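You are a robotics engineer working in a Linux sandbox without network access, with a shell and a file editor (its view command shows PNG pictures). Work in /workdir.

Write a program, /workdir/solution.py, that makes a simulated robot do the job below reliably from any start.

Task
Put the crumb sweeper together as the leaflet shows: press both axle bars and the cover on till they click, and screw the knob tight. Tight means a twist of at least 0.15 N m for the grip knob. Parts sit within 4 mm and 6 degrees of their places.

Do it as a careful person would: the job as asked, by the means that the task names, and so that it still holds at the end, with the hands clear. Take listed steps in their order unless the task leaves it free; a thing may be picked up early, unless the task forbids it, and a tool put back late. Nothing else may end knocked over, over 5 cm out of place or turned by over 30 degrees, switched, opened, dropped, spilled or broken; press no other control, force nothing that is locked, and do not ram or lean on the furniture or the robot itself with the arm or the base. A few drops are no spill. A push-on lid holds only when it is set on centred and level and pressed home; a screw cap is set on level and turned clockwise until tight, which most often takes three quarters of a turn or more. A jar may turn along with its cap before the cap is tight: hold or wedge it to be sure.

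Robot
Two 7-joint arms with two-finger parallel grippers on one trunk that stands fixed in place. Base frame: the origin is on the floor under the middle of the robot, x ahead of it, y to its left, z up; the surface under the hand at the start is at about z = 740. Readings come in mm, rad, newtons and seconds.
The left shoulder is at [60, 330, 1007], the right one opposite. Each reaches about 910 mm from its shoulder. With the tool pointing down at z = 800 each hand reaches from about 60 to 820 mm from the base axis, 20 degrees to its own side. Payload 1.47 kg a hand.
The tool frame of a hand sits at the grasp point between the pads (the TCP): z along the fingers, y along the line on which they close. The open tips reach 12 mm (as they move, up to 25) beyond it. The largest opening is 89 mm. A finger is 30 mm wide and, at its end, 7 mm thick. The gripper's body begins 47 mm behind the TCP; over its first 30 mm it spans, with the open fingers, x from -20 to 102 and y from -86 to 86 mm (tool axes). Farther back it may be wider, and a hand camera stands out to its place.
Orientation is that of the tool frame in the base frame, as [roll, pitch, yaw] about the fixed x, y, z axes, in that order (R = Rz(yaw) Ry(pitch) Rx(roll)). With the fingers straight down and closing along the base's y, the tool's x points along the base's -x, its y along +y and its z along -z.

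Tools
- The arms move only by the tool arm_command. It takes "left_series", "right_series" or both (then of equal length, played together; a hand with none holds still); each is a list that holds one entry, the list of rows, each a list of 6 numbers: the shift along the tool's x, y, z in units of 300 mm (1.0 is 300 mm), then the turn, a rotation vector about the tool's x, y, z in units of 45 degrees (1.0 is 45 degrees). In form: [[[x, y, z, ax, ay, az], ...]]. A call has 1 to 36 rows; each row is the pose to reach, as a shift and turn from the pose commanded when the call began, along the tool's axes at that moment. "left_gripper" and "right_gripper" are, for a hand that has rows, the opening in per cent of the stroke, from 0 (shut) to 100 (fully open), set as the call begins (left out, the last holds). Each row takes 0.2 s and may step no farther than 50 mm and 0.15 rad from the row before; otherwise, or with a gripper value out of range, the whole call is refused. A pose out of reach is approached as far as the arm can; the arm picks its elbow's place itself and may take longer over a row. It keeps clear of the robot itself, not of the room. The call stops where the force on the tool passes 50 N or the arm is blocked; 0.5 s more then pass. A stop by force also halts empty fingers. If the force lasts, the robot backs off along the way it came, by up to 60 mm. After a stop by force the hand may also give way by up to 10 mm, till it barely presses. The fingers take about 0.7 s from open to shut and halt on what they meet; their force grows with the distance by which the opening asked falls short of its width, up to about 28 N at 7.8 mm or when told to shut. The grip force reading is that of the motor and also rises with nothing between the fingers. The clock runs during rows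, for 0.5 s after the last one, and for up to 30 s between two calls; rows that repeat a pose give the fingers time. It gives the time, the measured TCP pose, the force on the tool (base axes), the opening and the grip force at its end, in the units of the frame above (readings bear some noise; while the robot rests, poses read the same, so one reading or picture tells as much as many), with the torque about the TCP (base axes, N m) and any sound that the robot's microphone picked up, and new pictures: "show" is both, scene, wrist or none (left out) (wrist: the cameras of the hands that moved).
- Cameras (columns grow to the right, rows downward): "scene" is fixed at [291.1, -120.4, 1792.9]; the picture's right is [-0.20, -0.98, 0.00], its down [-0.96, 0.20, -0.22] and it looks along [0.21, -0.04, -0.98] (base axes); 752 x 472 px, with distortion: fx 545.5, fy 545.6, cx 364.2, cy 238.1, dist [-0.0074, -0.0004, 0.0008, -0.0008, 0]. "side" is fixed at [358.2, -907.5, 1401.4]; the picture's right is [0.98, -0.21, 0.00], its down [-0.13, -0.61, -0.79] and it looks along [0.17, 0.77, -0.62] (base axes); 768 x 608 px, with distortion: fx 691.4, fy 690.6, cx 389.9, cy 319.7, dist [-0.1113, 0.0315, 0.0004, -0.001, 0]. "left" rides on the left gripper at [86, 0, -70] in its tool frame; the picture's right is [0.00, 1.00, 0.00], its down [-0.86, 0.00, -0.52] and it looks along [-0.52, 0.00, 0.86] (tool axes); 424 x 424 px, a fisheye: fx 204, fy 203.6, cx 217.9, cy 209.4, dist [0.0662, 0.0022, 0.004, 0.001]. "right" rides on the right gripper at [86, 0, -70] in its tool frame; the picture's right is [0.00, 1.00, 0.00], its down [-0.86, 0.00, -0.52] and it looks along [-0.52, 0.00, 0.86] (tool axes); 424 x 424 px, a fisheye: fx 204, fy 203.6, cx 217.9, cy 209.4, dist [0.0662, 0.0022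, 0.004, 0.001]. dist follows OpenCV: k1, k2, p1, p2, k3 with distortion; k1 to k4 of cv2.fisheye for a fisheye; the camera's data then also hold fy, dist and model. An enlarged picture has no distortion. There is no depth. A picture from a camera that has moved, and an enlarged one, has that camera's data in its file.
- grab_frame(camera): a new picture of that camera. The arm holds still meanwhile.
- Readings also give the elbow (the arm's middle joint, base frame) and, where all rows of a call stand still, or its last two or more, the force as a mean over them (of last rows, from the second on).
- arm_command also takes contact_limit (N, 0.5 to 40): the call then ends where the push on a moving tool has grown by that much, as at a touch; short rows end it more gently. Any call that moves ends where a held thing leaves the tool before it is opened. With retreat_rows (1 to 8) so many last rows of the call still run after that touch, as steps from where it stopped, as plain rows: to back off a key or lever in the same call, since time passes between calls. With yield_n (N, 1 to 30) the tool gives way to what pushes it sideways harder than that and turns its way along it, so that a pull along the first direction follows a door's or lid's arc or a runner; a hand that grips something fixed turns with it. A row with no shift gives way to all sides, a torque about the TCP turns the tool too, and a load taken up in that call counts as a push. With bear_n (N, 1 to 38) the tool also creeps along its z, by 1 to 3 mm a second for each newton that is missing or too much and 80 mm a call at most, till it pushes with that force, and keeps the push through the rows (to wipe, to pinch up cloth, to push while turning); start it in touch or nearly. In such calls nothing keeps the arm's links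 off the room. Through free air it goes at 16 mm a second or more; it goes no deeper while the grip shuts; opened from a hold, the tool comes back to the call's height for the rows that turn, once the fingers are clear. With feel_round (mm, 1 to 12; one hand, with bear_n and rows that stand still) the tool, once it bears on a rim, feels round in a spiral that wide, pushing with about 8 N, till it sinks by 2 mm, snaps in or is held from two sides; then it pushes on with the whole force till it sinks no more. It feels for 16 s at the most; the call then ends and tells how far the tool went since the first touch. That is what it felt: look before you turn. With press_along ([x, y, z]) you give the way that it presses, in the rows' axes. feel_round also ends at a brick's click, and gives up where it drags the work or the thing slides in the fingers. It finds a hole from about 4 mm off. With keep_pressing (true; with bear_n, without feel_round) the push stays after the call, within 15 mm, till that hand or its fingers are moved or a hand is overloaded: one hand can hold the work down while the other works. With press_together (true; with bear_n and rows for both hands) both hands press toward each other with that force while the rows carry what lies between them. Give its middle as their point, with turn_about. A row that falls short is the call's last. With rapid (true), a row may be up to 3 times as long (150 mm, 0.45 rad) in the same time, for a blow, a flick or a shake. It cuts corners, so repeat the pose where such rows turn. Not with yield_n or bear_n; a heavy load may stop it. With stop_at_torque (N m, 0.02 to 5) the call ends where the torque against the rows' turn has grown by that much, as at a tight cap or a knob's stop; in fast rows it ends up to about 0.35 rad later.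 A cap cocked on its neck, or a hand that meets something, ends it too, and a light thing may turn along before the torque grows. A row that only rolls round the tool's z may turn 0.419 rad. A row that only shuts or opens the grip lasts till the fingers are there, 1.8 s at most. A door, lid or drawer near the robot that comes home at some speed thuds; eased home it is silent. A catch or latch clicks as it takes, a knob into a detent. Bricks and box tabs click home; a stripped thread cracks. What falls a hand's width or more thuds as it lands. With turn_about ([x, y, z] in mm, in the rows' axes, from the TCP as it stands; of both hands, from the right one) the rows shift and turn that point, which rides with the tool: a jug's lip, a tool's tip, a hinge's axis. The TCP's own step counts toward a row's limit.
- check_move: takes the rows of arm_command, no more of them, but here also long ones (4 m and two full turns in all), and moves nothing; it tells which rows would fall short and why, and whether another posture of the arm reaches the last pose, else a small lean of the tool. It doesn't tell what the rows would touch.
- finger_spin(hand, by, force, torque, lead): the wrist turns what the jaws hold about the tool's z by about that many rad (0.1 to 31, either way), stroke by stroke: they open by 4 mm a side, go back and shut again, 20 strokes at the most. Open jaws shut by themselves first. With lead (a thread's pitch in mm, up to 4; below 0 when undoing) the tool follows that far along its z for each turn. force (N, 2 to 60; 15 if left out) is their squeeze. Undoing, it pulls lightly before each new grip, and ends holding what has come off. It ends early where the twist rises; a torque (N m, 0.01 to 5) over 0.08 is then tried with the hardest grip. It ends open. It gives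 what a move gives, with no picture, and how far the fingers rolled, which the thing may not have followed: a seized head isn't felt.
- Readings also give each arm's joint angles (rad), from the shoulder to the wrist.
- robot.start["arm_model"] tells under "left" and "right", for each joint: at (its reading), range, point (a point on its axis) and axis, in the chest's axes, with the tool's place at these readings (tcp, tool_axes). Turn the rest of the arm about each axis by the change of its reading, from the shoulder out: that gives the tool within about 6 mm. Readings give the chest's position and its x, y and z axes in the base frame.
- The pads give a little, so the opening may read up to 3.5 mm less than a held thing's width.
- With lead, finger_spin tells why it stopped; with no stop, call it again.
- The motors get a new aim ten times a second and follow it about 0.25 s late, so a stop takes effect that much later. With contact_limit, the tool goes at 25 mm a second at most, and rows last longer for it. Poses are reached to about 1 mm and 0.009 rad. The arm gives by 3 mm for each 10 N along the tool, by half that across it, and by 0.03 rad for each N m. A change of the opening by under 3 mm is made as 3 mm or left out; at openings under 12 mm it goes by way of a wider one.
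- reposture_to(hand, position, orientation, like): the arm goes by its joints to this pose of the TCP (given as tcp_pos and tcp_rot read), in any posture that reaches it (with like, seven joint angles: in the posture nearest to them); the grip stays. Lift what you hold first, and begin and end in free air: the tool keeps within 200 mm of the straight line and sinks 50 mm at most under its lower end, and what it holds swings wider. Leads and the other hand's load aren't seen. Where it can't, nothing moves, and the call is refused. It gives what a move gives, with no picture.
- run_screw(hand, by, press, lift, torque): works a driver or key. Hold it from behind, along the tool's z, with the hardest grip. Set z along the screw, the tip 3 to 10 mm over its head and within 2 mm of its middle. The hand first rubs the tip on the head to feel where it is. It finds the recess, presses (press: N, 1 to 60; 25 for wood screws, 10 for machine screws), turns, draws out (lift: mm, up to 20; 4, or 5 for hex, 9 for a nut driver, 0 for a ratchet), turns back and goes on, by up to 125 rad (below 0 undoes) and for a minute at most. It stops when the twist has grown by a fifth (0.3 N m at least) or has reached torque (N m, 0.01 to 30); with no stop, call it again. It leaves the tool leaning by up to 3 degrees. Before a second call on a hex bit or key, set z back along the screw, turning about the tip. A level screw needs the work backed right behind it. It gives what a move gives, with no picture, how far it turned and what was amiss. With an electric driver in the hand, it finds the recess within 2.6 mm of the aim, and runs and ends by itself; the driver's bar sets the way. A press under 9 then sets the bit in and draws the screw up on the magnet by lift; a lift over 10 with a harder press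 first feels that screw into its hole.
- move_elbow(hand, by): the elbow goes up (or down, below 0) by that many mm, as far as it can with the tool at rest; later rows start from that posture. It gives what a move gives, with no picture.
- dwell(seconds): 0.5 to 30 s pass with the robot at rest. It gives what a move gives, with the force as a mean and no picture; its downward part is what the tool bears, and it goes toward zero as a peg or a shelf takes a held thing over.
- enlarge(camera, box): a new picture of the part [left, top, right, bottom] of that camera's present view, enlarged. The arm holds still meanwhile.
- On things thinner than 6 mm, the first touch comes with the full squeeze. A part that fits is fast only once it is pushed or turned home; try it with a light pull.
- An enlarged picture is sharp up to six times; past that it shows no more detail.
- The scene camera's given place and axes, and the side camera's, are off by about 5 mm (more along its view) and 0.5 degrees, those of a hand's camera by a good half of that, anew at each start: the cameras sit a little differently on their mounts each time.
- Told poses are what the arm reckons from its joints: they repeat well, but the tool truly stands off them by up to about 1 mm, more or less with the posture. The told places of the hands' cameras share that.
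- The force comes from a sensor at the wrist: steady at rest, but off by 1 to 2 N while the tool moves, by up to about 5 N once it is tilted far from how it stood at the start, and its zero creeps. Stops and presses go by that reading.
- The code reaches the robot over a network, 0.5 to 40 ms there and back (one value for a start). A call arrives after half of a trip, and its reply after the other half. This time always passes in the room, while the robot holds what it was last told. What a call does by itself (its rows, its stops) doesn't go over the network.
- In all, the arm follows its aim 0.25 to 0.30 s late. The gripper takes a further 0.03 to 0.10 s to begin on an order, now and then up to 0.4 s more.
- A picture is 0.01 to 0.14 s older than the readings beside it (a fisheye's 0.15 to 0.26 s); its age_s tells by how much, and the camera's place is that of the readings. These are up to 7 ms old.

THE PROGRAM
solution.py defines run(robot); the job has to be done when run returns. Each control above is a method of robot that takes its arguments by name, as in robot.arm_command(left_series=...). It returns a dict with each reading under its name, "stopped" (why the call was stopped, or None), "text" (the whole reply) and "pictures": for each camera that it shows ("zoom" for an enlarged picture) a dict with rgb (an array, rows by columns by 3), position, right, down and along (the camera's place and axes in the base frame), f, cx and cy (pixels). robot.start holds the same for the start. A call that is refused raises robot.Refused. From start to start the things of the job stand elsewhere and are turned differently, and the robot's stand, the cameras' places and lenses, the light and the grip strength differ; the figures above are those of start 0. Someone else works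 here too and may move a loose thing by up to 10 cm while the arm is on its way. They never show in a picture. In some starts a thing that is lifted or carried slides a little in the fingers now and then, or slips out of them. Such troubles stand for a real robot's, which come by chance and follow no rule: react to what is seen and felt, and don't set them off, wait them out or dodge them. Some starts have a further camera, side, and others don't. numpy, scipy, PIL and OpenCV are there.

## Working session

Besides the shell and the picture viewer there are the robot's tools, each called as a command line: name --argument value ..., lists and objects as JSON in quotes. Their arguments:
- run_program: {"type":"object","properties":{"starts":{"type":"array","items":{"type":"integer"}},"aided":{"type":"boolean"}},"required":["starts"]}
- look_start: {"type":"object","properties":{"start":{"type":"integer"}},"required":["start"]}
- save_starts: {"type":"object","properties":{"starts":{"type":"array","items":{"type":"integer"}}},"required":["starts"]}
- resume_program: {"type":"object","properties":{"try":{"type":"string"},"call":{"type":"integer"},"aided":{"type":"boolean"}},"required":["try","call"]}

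Start 0 reads:
time: 0.0
left_tcp_pos: [459.9, 53.7, 1014.3]
left_tcp_rot: [3.14, -0.002, -3.141]
left_contact_force: [0.0, 0.0, 0.0]
left_torque: [0.0, 0.0, 0.0]
left_opening: 88.7
left_grasp_force: 0.1
left_joint angles: [0.475, 0.031, 0.133, 1.869, -0.005, 1.244, -2.532]
left_elbow: [111.0, 296.0, 1297.8]
right_tcp_pos: [468.1, -262.3, 1020.0]
right_tcp_rot: [-3.14, 0.0, -3.14]
right_contact_force: [0.0, 0.0, 0.0]
right_torque: [0.0, 0.0, 0.0]
right_opening: 88.7
right_grasp_force: 0.0
right_joint angles: [1.539, -0.614, -1.096, 2.084, -0.548, 1.401, -2.51]
right_elbow: [102.0, -480.9, 1259.9]
chest position: [-0.2, -0.0, 1006.9]
chest axes: [[1.0, 0.0004, 0.0], [-0.0004, 1.0, 0.0], [0.0, 0.0, 1.0]]
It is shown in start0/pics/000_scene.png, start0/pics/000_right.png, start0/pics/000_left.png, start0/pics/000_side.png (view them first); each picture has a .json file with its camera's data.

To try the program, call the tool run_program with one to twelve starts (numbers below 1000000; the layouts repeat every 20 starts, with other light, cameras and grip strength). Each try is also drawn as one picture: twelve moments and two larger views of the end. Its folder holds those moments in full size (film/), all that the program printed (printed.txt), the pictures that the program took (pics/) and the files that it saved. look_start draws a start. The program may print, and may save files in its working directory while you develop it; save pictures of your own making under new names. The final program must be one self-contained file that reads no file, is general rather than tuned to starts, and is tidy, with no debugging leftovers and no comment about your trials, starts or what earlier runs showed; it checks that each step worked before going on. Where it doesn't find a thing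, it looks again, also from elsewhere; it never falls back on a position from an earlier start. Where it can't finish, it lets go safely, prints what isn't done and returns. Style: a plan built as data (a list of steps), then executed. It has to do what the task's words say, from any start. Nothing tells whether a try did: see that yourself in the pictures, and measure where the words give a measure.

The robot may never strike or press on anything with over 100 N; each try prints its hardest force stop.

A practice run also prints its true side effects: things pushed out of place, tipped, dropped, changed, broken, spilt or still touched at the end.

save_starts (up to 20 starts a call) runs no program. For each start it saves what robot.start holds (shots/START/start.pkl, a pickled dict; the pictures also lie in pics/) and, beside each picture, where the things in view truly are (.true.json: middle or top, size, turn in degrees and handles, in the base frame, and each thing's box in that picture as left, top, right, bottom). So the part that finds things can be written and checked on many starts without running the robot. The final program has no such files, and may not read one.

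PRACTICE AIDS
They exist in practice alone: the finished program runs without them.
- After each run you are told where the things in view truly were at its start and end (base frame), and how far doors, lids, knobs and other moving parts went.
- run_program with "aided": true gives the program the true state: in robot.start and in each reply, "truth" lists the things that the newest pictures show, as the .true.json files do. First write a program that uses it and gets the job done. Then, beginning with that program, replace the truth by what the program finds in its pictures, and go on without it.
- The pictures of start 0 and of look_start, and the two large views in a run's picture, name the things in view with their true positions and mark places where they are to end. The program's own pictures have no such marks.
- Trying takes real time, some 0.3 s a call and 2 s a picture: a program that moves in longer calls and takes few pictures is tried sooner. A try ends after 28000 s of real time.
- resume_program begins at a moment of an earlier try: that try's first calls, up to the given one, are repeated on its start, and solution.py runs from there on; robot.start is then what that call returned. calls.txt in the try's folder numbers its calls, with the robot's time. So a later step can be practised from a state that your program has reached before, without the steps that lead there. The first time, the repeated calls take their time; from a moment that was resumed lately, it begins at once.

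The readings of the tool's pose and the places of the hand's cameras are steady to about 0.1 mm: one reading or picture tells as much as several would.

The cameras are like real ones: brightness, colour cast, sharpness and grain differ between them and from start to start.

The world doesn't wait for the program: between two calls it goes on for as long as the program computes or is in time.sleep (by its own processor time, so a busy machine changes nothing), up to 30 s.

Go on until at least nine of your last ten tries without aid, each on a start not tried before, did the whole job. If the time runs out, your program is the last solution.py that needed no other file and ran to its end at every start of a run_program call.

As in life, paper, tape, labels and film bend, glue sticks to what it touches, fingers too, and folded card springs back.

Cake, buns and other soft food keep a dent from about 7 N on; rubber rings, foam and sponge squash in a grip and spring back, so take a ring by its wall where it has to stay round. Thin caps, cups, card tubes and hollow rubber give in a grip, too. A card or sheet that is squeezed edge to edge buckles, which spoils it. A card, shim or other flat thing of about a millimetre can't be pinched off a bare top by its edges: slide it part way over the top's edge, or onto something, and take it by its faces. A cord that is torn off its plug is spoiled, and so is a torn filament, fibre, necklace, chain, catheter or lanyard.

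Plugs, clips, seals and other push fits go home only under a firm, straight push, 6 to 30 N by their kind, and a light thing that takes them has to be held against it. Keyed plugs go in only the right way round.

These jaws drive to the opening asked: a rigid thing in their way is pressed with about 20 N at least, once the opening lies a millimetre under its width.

```bash
cd /workdir; ls -laR . | head -50; cat start0/pics/*.json; nproc; python3 -V; python3 -c "import cv2, scipy, numpy; print(cv2.__version__, scipy.__version__, numpy.__version__)"
```

```text
.:
total 16
drwxr-xr-x  4 agent agent 4096 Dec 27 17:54 .
drwxr-xr-x 22 root  root  4096 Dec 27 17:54 ..
drwxr-xr-x  2 agent agent 4096 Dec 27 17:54 pics
drwxr-xr-x  3 agent agent 4096 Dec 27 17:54 start0

./pics:
total 8
drwxr-xr-x 2 agent agent 4096 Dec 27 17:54 .
drwxr-xr-x 4 agent agent 4096 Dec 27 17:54 ..

./start0:
total 12
drwxr-xr-x 3 agent agent 4096 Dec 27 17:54 .
drwxr-xr-x 4 agent agent 4096 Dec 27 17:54 ..
drwxr-xr-x 2 agent agent 4096 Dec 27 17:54 pics

./start0/pics:
total 1576
drwxr-xr-x 2 agent agent   4096 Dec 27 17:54 .
drwxr-xr-x 3 agent agent   4096 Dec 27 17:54 ..
-rw-r--r-- 1 agent agent    265 Jan  1  1970 000_left.json
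-rw-r--r-- 1 agent agent 290514 Jan  1  1970 000_left.png
-rw-r--r-- 1 agent agent    265 Jan  1  1970 000_right.json
-rw-r--r-- 1 agent agent 261781 Jan  1  1970 000_right.png
-rw-r--r-- 1 agent agent    276 Jan  1  1970 000_scene.json
-rw-r--r-- 1 agent agent 485153 Jan  1  1970 000_scene.png
-rw-r--r-- 1 agent agent    273 Jan  1  1970 000_side.json
-rw-r--r-- 1 agent agent 546857 Jan  1  1970 000_side.png
{"position": [373.1, 53.2, 1084.4], "right": [-0.0006, 1.0, 0.0031], "down": [0.8566, -0.0011, 0.5159], "along": [0.5159, 0.003, -0.8566], "f": 204.0, "cx": 217.9, "cy": 209.4, "fy": 203.6, "dist": [0.0662, 0.0022, 0.004, 0.001], "model": "fisheye", "age_s": 0.241}{"position": [381.3, -262.1, 1090.4], "right": [-0.0014, 1.0, 0.0004], "down": [0.8564, 0.001, 0.5163], "along": [0.5163, 0.001, -0.8564], "f": 204.0, "cx": 217.9, "cy": 209.4, "fy": 203.6, "dist": [0.0662, 0.0022, 0.004, 0.001], "model": "fisheye", "age_s": 0.254}{"position": [291.1, -120.4, 1792.9], "right": [-0.2032, -0.9791, 0.0], "down": [-0.9556, 0.1983, -0.2179], "along": [0.2134, -0.0443, -0.976], "f": 545.5, "cx": 364.2, "cy": 238.1, "fy": 545.6, "dist": [-0.0074, -0.0004, 0.0008, -0.0008, 0], "model": "radial", "age_s": 0.07}{"position": [358.2, -907.5, 1401.4], "right": [0.9769, -0.2136, 0.0], "down": [-0.1323, -0.6051, -0.7851], "along": [0.1677, 0.767, -0.6194], "f": 691.4, "cx": 389.9, "cy": 319.7, "fy": 690.6, "dist": [-0.1113, 0.0315, 0.0004, -0.001, 0], "model": "radial", "age_s": 0.11}2
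Python 3.13.15
4.12.0 1.16.1 2.3.5
```

View /workdir/start0/pics/000_scene.png

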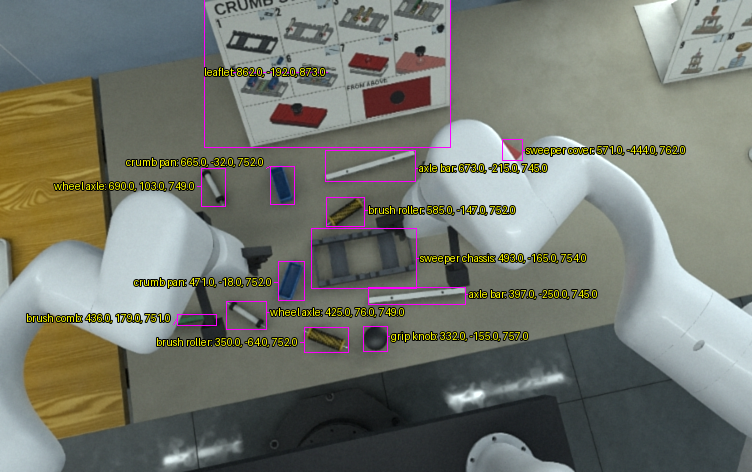

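View /workdir/start0/pics/000_right.png

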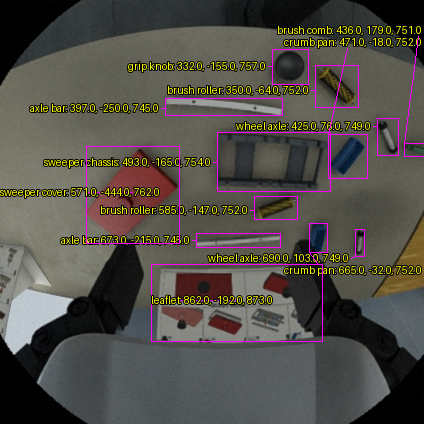

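View /workdir/start0/pics/000_left.png

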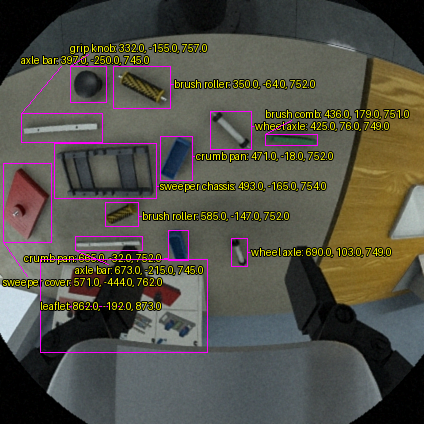

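View /workdir/start0/pics/000_side.png

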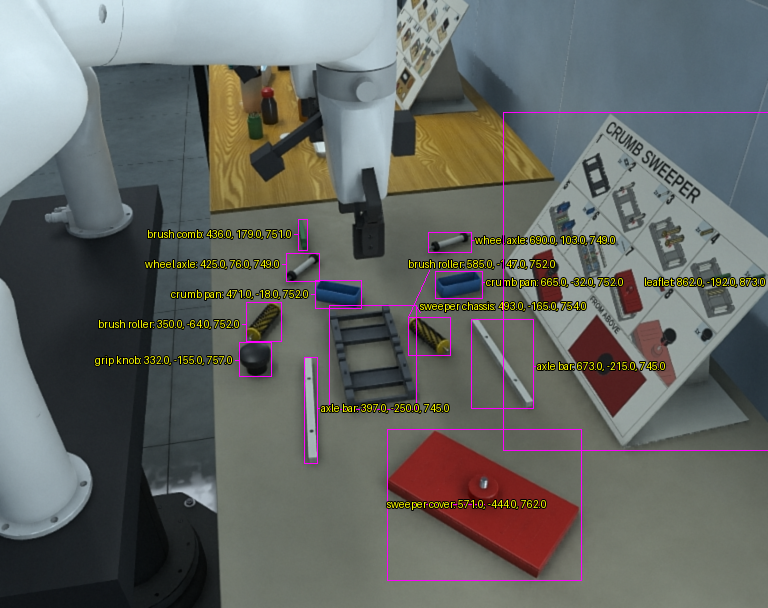

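save_starts --starts '[0,1,2,3,4,5,6,7,8,9,10,11,12,13,14,15,16,17,18,19]'

```text
shots/0: start.pkl, pics/000_scene.true.json, pics/000_right.true.json, pics/000_left.true.json, pics/000_side.true.json
shots/1: start.pkl, pics/000_scene.true.json, pics/000_right.true.json, pics/000_left.true.json, pics/000_side.true.json
shots/2: start.pkl, pics/000_scene.true.json, pics/000_right.true.json, pics/000_left.true.json, pics/000_side.true.json
shots/3: start.pkl, pics/000_scene.true.json, pics/000_right.true.json, pics/000_left.true.json, pics/000_side.true.json
shots/4: start.pkl, pics/000_scene.true.json, pics/000_right.true.json, pics/000_left.true.json, pics/000_side.true.json
shots/5: start.pkl, pics/000_scene.true.json, pics/000_right.true.json, pics/000_left.true.json, pics/000_side.true.json
shots/6: start.pkl, pics/000_scene.true.json, pics/000_right.true.json, pics/000_left.true.json, pics/000_side.true.json
shots/7: start.pkl, pics/000_scene.true.json, pics/000_right.true.json, pics/000_left.true.json, pics/000_side.true.json
shots/8: start.pkl, pics/000_scene.true.json, pics/000_right.true.json, pics/000_left.true.json, pics/000_side.true.json
shots/9: start.pkl, pics/000_scene.true.json, pics/000_right.true.json, pics/000_left.true.json, pics/000_side.true.json
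shots/10: start.pkl, pics/000_scene.true.json, pics/000_right.true.json, pics/000_left.true.json, pics/000_side.true.json
shots/11: start.pkl, pics/000_scene.true.json, pics/000_right.true.json, pics/000_left.true.json, pics/000_side.true.json
shots/12: start.pkl, pics/000_scene.true.json, pics/000_right.true.json, pics/000_left.true.json, pics/000_side.true.json
shots/13: start.pkl, pics/000_scene.true.json, pics/000_right.true.json, pics/000_left.true.json, pics/000_side.true.json
shots/14: start.pkl, pics/000_scene.true.json, pics/000_right.true.json, pics/000_left.true.json, pics/000_side.true.json
shots/15: start.pkl, pics/000_scene.true.json, pics/000_right.true.json, pics/000_left.true.json, pics/000_side.true.json
shots/16: start.pkl, pics/000_scene.true.json, pics/000_right.true.json, pics/000_left.true.json, pics/000_side.true.json
shots/17: start.pkl, pics/000_scene.true.json, pics/000_right.true.json, pics/000_left.true.json, pics/000_side.true.json
shots/18: start.pkl, pics/000_scene.true.json, pics/000_right.true.json, pics/000_left.true.json, pics/000_side.true.json
shots/19: start.pkl, pics/000_scene.true.json, pics/000_right.true.json, pics/000_left.true.json, pics/000_side.true.json
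```

```bash
cd /workdir; ls shots/0 shots/0/pics; cat shots/0/pics/000_scene.true.json; echo; python3 -c "
import pickle
d=pickle.load(open('shots/0/start.pkl','rb'))
for k,v in d.items():
    if k=='pictures':
        for c,p in v.items(): print(c,{a:(b if a!='rgb' else b.shape) for a,b in p.items()})
    else: print(k,v)
"
```

```text
shots/0:
pics
start.pkl

shots/0/pics:
000_left.json
000_left.png
000_left.true.json
000_right.json
000_right.png
000_right.true.json
000_scene.json
000_scene.png
000_scene.true.json
000_side.json
000_side.png
000_side.true.json
{"time_s": 0.0, "things": [{"name": "sweeper chassis", "centre": [493.0, -165.0, 754.0], "size": [192.0, 92.0, 27.0], "yaw": -91.0, "tilt": 0, "foot_top_z": [740.0, 767.0], "box": [311, 228, 416, 288]}, {"name": "wheel axle", "centre": [690.0, 103.0, 749.0], "size": [18.0, 90.0, 18.0], "yaw": -71.0, "tilt": 0, "foot_top_z": [740.0, 758.0], "box": [201, 168, 225, 206]}, {"name": "brush roller", "centre": [585.0, -147.0, 752.0], "size": [24.0, 90.0, 24.0], "yaw": 24.0, "tilt": 0, "foot_top_z": [740.0, 764.0], "box": [326, 197, 364, 226]}, {"name": "crumb pan", "centre": [665.0, -32.0, 752.0], "size": [27.0, 70.0, 24.0], "yaw": 97.0, "tilt": 0, "foot_top_z": [740.0, 764.0], "box": [270, 166, 294, 204]}, {"name": "wheel axle", "centre": [425.0, 76.0, 749.0], "size": [18.0, 90.0, 18.0], "yaw": 136.0, "tilt": 0, "foot_top_z": [740.0, 758.0], "box": [226, 301, 266, 329]}, {"name": "brush roller", "centre": [350.0, -64.0, 752.0], "size": [24.0, 90.0, 24.0], "yaw": 148.0, "tilt": 0, "foot_top_z": [740.0, 764.0], "box": [304, 327, 348, 352]}, {"name": "crumb pan", "centre": [471.0, -18.0, 752.0], "size": [27.0, 70.0, 24.0], "yaw": 61.0, "tilt": 0, "foot_top_z": [740.0, 764.0], "box": [278, 261, 304, 300]}, {"name": "brush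 comb", "centre": [436.0, 179.0, 751.0], "size": [8.0, 90.0, 23.0], "yaw": 179.0, "tilt": 0, "foot_top_z": [740.0, 763.0], "box": [177, 314, 216, 325]}, {"name": "axle bar", "centre": [397.0, -250.0, 745.0], "size": [186.0, 10.0, 10.0], "yaw": -95.0, "tilt": 0, "foot_top_z": [740.0, 750.0], "box": [368, 287, 465, 304]}, {"name": "axle bar", "centre": [673.0, -215.0, 745.0], "size": [186.0, 10.0, 10.0], "yaw": -84.0, "tilt": 0, "foot_top_z": [740.0, 750.0], "box": [325, 150, 415, 181]}, {"name": "sweeper cover", "centre": [571.0, -444.0, 762.0], "size": [199.0, 99.0, 44.0], "yaw": 131.0, "tilt": 0, "foot_top_z": [740.0, 784.0], "box": [502, 139, 522, 160]}, {"name": "grip knob", "centre": [332.0, -155.0, 757.0], "size": [44.0, 44.0, 35.0], "yaw": 62.0, "tilt": 0, "foot_top_z": [740.0, 775.0], "box": [363, 326, 387, 351]}, {"name": "leaflet", "centre": [862.0, -192.0, 873.0], "size": [420.0, 193.0, 265.0], "yaw": -89.0, "tilt": 0, "foot_top_z": [740.0, 1005.0], "box": [204, -7, 450, 147]}]}
stopped None
text time: 0.0
left_tcp_pos: [459.9, 53.7, 1014.3]
left_tcp_rot: [3.14, -0.002, -3.141]
left_contact_force: [0.0, 0.0, 0.0]
left_torque: [0.0, 0.0, 0.0]
left_opening: 88.7
left_grasp_force: 0.1
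left_joint angles: [0.475, 0.031, 0.133, 1.869, -0.005, 1.244, -2.532]
left_elbow: [111.0, 296.0, 1297.8]
right_tcp_pos: [468.1, -262.3, 1020.0]
right_tcp_rot: [-3.14, 0.0, -3.14]
right_contact_force: [0.0, 0.0, 0.0]
right_torque: [0.0, 0.0, 0.0]
right_opening: 88.7
right_grasp_force: 0.0
right_joint angles: [1.539, -0.614, -1.096, 2.084, -0.548, 1.401, -2.51]
right_elbow: [102.0, -480.9, 1259.9]
chest position: [-0.2, -0.0, 1006.9]
chest axes: [[1.0, 0.0004, 0.0], [-0.0004, 1.0, 0.0], [0.0, 0.0, 1.0]]
time 0.0
left_tcp_pos [459.9, 53.7, 1014.3]
left_tcp_rot [3.14, -0.002, -3.141]
left_contact_force [0.0, 0.0, 0.0]
left_torque [0.0, 0.0, 0.0]
left_opening 88.7
left_grasp_force 0.1
left_joint angles [0.475, 0.031, 0.133, 1.869, -0.005, 1.244, -2.532]
left_elbow [111.0, 296.0, 1297.8]
right_tcp_pos [468.1, -262.3, 1020.0]
right_tcp_rot [-3.14, 0.0, -3.14]
right_contact_force [0.0, 0.0, 0.0]
right_torque [0.0, 0.0, 0.0]
right_opening 88.7
right_grasp_force 0.0
right_joint angles [1.539, -0.614, -1.096, 2.084, -0.548, 1.401, -2.51]
right_elbow [102.0, -480.9, 1259.9]
chest position [-0.2, -0.0, 1006.9]
chest axes [[1.0, 0.0004, 0.0], [-0.0004, 1.0, 0.0], [0.0, 0.0, 1.0]]
scene {'position': array([ 291.1, -120.4, 1792.9]), 'right': array([-0.2032, -0.9791,  0.    ]), 'down': array([-0.9556,  0.1983, -0.2179]), 'along': array([ 0.2134, -0.0443, -0.976 ]), 'f': 545.5, 'cx': 364.2, 'cy': 238.1, 'fy': 545.6, 'dist': array([-0.0074, -0.0004,  0.0008, -0.0008,  0.    ]), 'model': 'radial', 'age_s': 0.07, 'rgb': (472, 752, 3)}
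right {'position': array([ 381.3, -262.1, 1090.4]), 'right': array([-1.4e-03,  1.0e+00,  4.0e-04]), 'down': array([0.8564, 0.001 , 0.5163]), 'along': array([ 0.5163,  0.001 , -0.8564]), 'f': 204.0, 'cx': 217.9, 'cy': 209.4, 'fy': 203.6, 'dist': array([0.0662, 0.0022, 0.004 , 0.001 ]), 'model': 'fisheye', 'age_s': 0.254, 'rgb': (424, 424, 3)}
left {'position': array([ 373.1,   53.2, 1084.4]), 'right': array([-6.0e-04,  1.0e+00,  3.1e-03]), 'down': array([ 0.8566, -0.0011,  0.5159]), 'along': array([ 0.5159,  0.003 , -0.8566]), 'f': 204.0, 'cx': 217.9, 'cy': 209.4, 'fy': 203.6, 'dist': array([0.0662, 0.0022, 0.004 , 0.001 ]), 'model': 'fisheye', 'age_s': 0.241, 'rgb': (424, 424, 3)}
side {'position': array([ 358.2, -907.5, 1401.4]), 'right': array([ 0.9769, -0.2136,  0.    ]), 'down': array([-0.1323, -0.6051, -0.7851]), 'along': array([ 0.1677,  0.767 , -0.6194]), 'f': 691.4, 'cx': 389.9, 'cy': 319.7, 'fy': 690.6, 'dist': array([-0.1113,  0.0315,  0.0004, -0.001 ,  0.    ]), 'model': 'radial', 'age_s': 0.11, 'rgb': (608, 768, 3)}
arm_model {'left': {'at': [0.47421, 0.03054, 0.13282, 1.86907, -0.00471, 1.2439, -2.53265], 'range': [[-3.05433, 3.05433], [-2.02458, 2.05949], [-3.05433, 3.05433], [-0.05236, 3.15905], [-3.05433, 3.05433], [-1.65806, 3.10669], [-3.05433, 3.05433]], 'point': [[60.0, 330.0, 0.0], [60.0, 330.0, 0.0], [68.0, 325.9, 292.9], [111.1, 296.0, 291.3], [397.8, 96.7, 254.1], [397.8, 96.7, 254.1], [460.0, 53.4, 157.0]], 'axis': [[0.0, 0.0, -1.0], [0.4567, 0.8896, 0.0], [-0.0272, 0.014, -0.9995], [0.5704, 0.8214, -0.004], [-0.7767, 0.541, 0.3227], [0.5717, 0.8205, 0.0005], [0.0012, -0.0014, 1.0]], 'slides': [False, False, False, False, False, False, False], 'tcp': [459.9, 53.6, 7.2], 'tool_axes': [[-1.0, -0.0004, 0.0012], [-0.0004, 1.0, 0.0014], [-0.0012, 0.0014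, -1.0]]}, 'right': {'at': [1.53851, -0.61505, -1.09589, 2.08305, -0.54838, 1.40098, -2.50961], 'range': [[-3.05433, 3.05433], [-2.02458, 2.05949], [-3.05433, 3.05433], [-0.05236, 3.15905], [-3.05433, 3.05433], [-1.65806, 3.10669], [-3.05433, 3.05433]], 'point': [[60.0, -330.0, 0.0], [60.0, -330.0, 0.0], [54.5, -499.0, 239.3], [101.8, -480.9, 253.2], [406.9, -307.1, 260.0], [406.9, -307.1, 260.0], [468.1, -262.2, 162.9]], 'axis': [[0.0, 0.0, 1.0], [-0.9995, 0.0323, 0.0], [-0.0186, -0.5766, 0.8168], [-0.4335, 0.7408, 0.5131], [0.7944, 0.583, -0.1705], [-0.5917, 0.8061, -0.0007], [-0.0008, -0.0014, -1.0]], 'slides': [False, False, False, False, False, False, False], 'tcp': [468.0, -262.4, 13.1], 'tool_axes': [[-1.0, -0.0012, 0.0008], [-0.0012, 1.0, -0.0014], [-0.0008, -0.0014, -1.0]]}}
```

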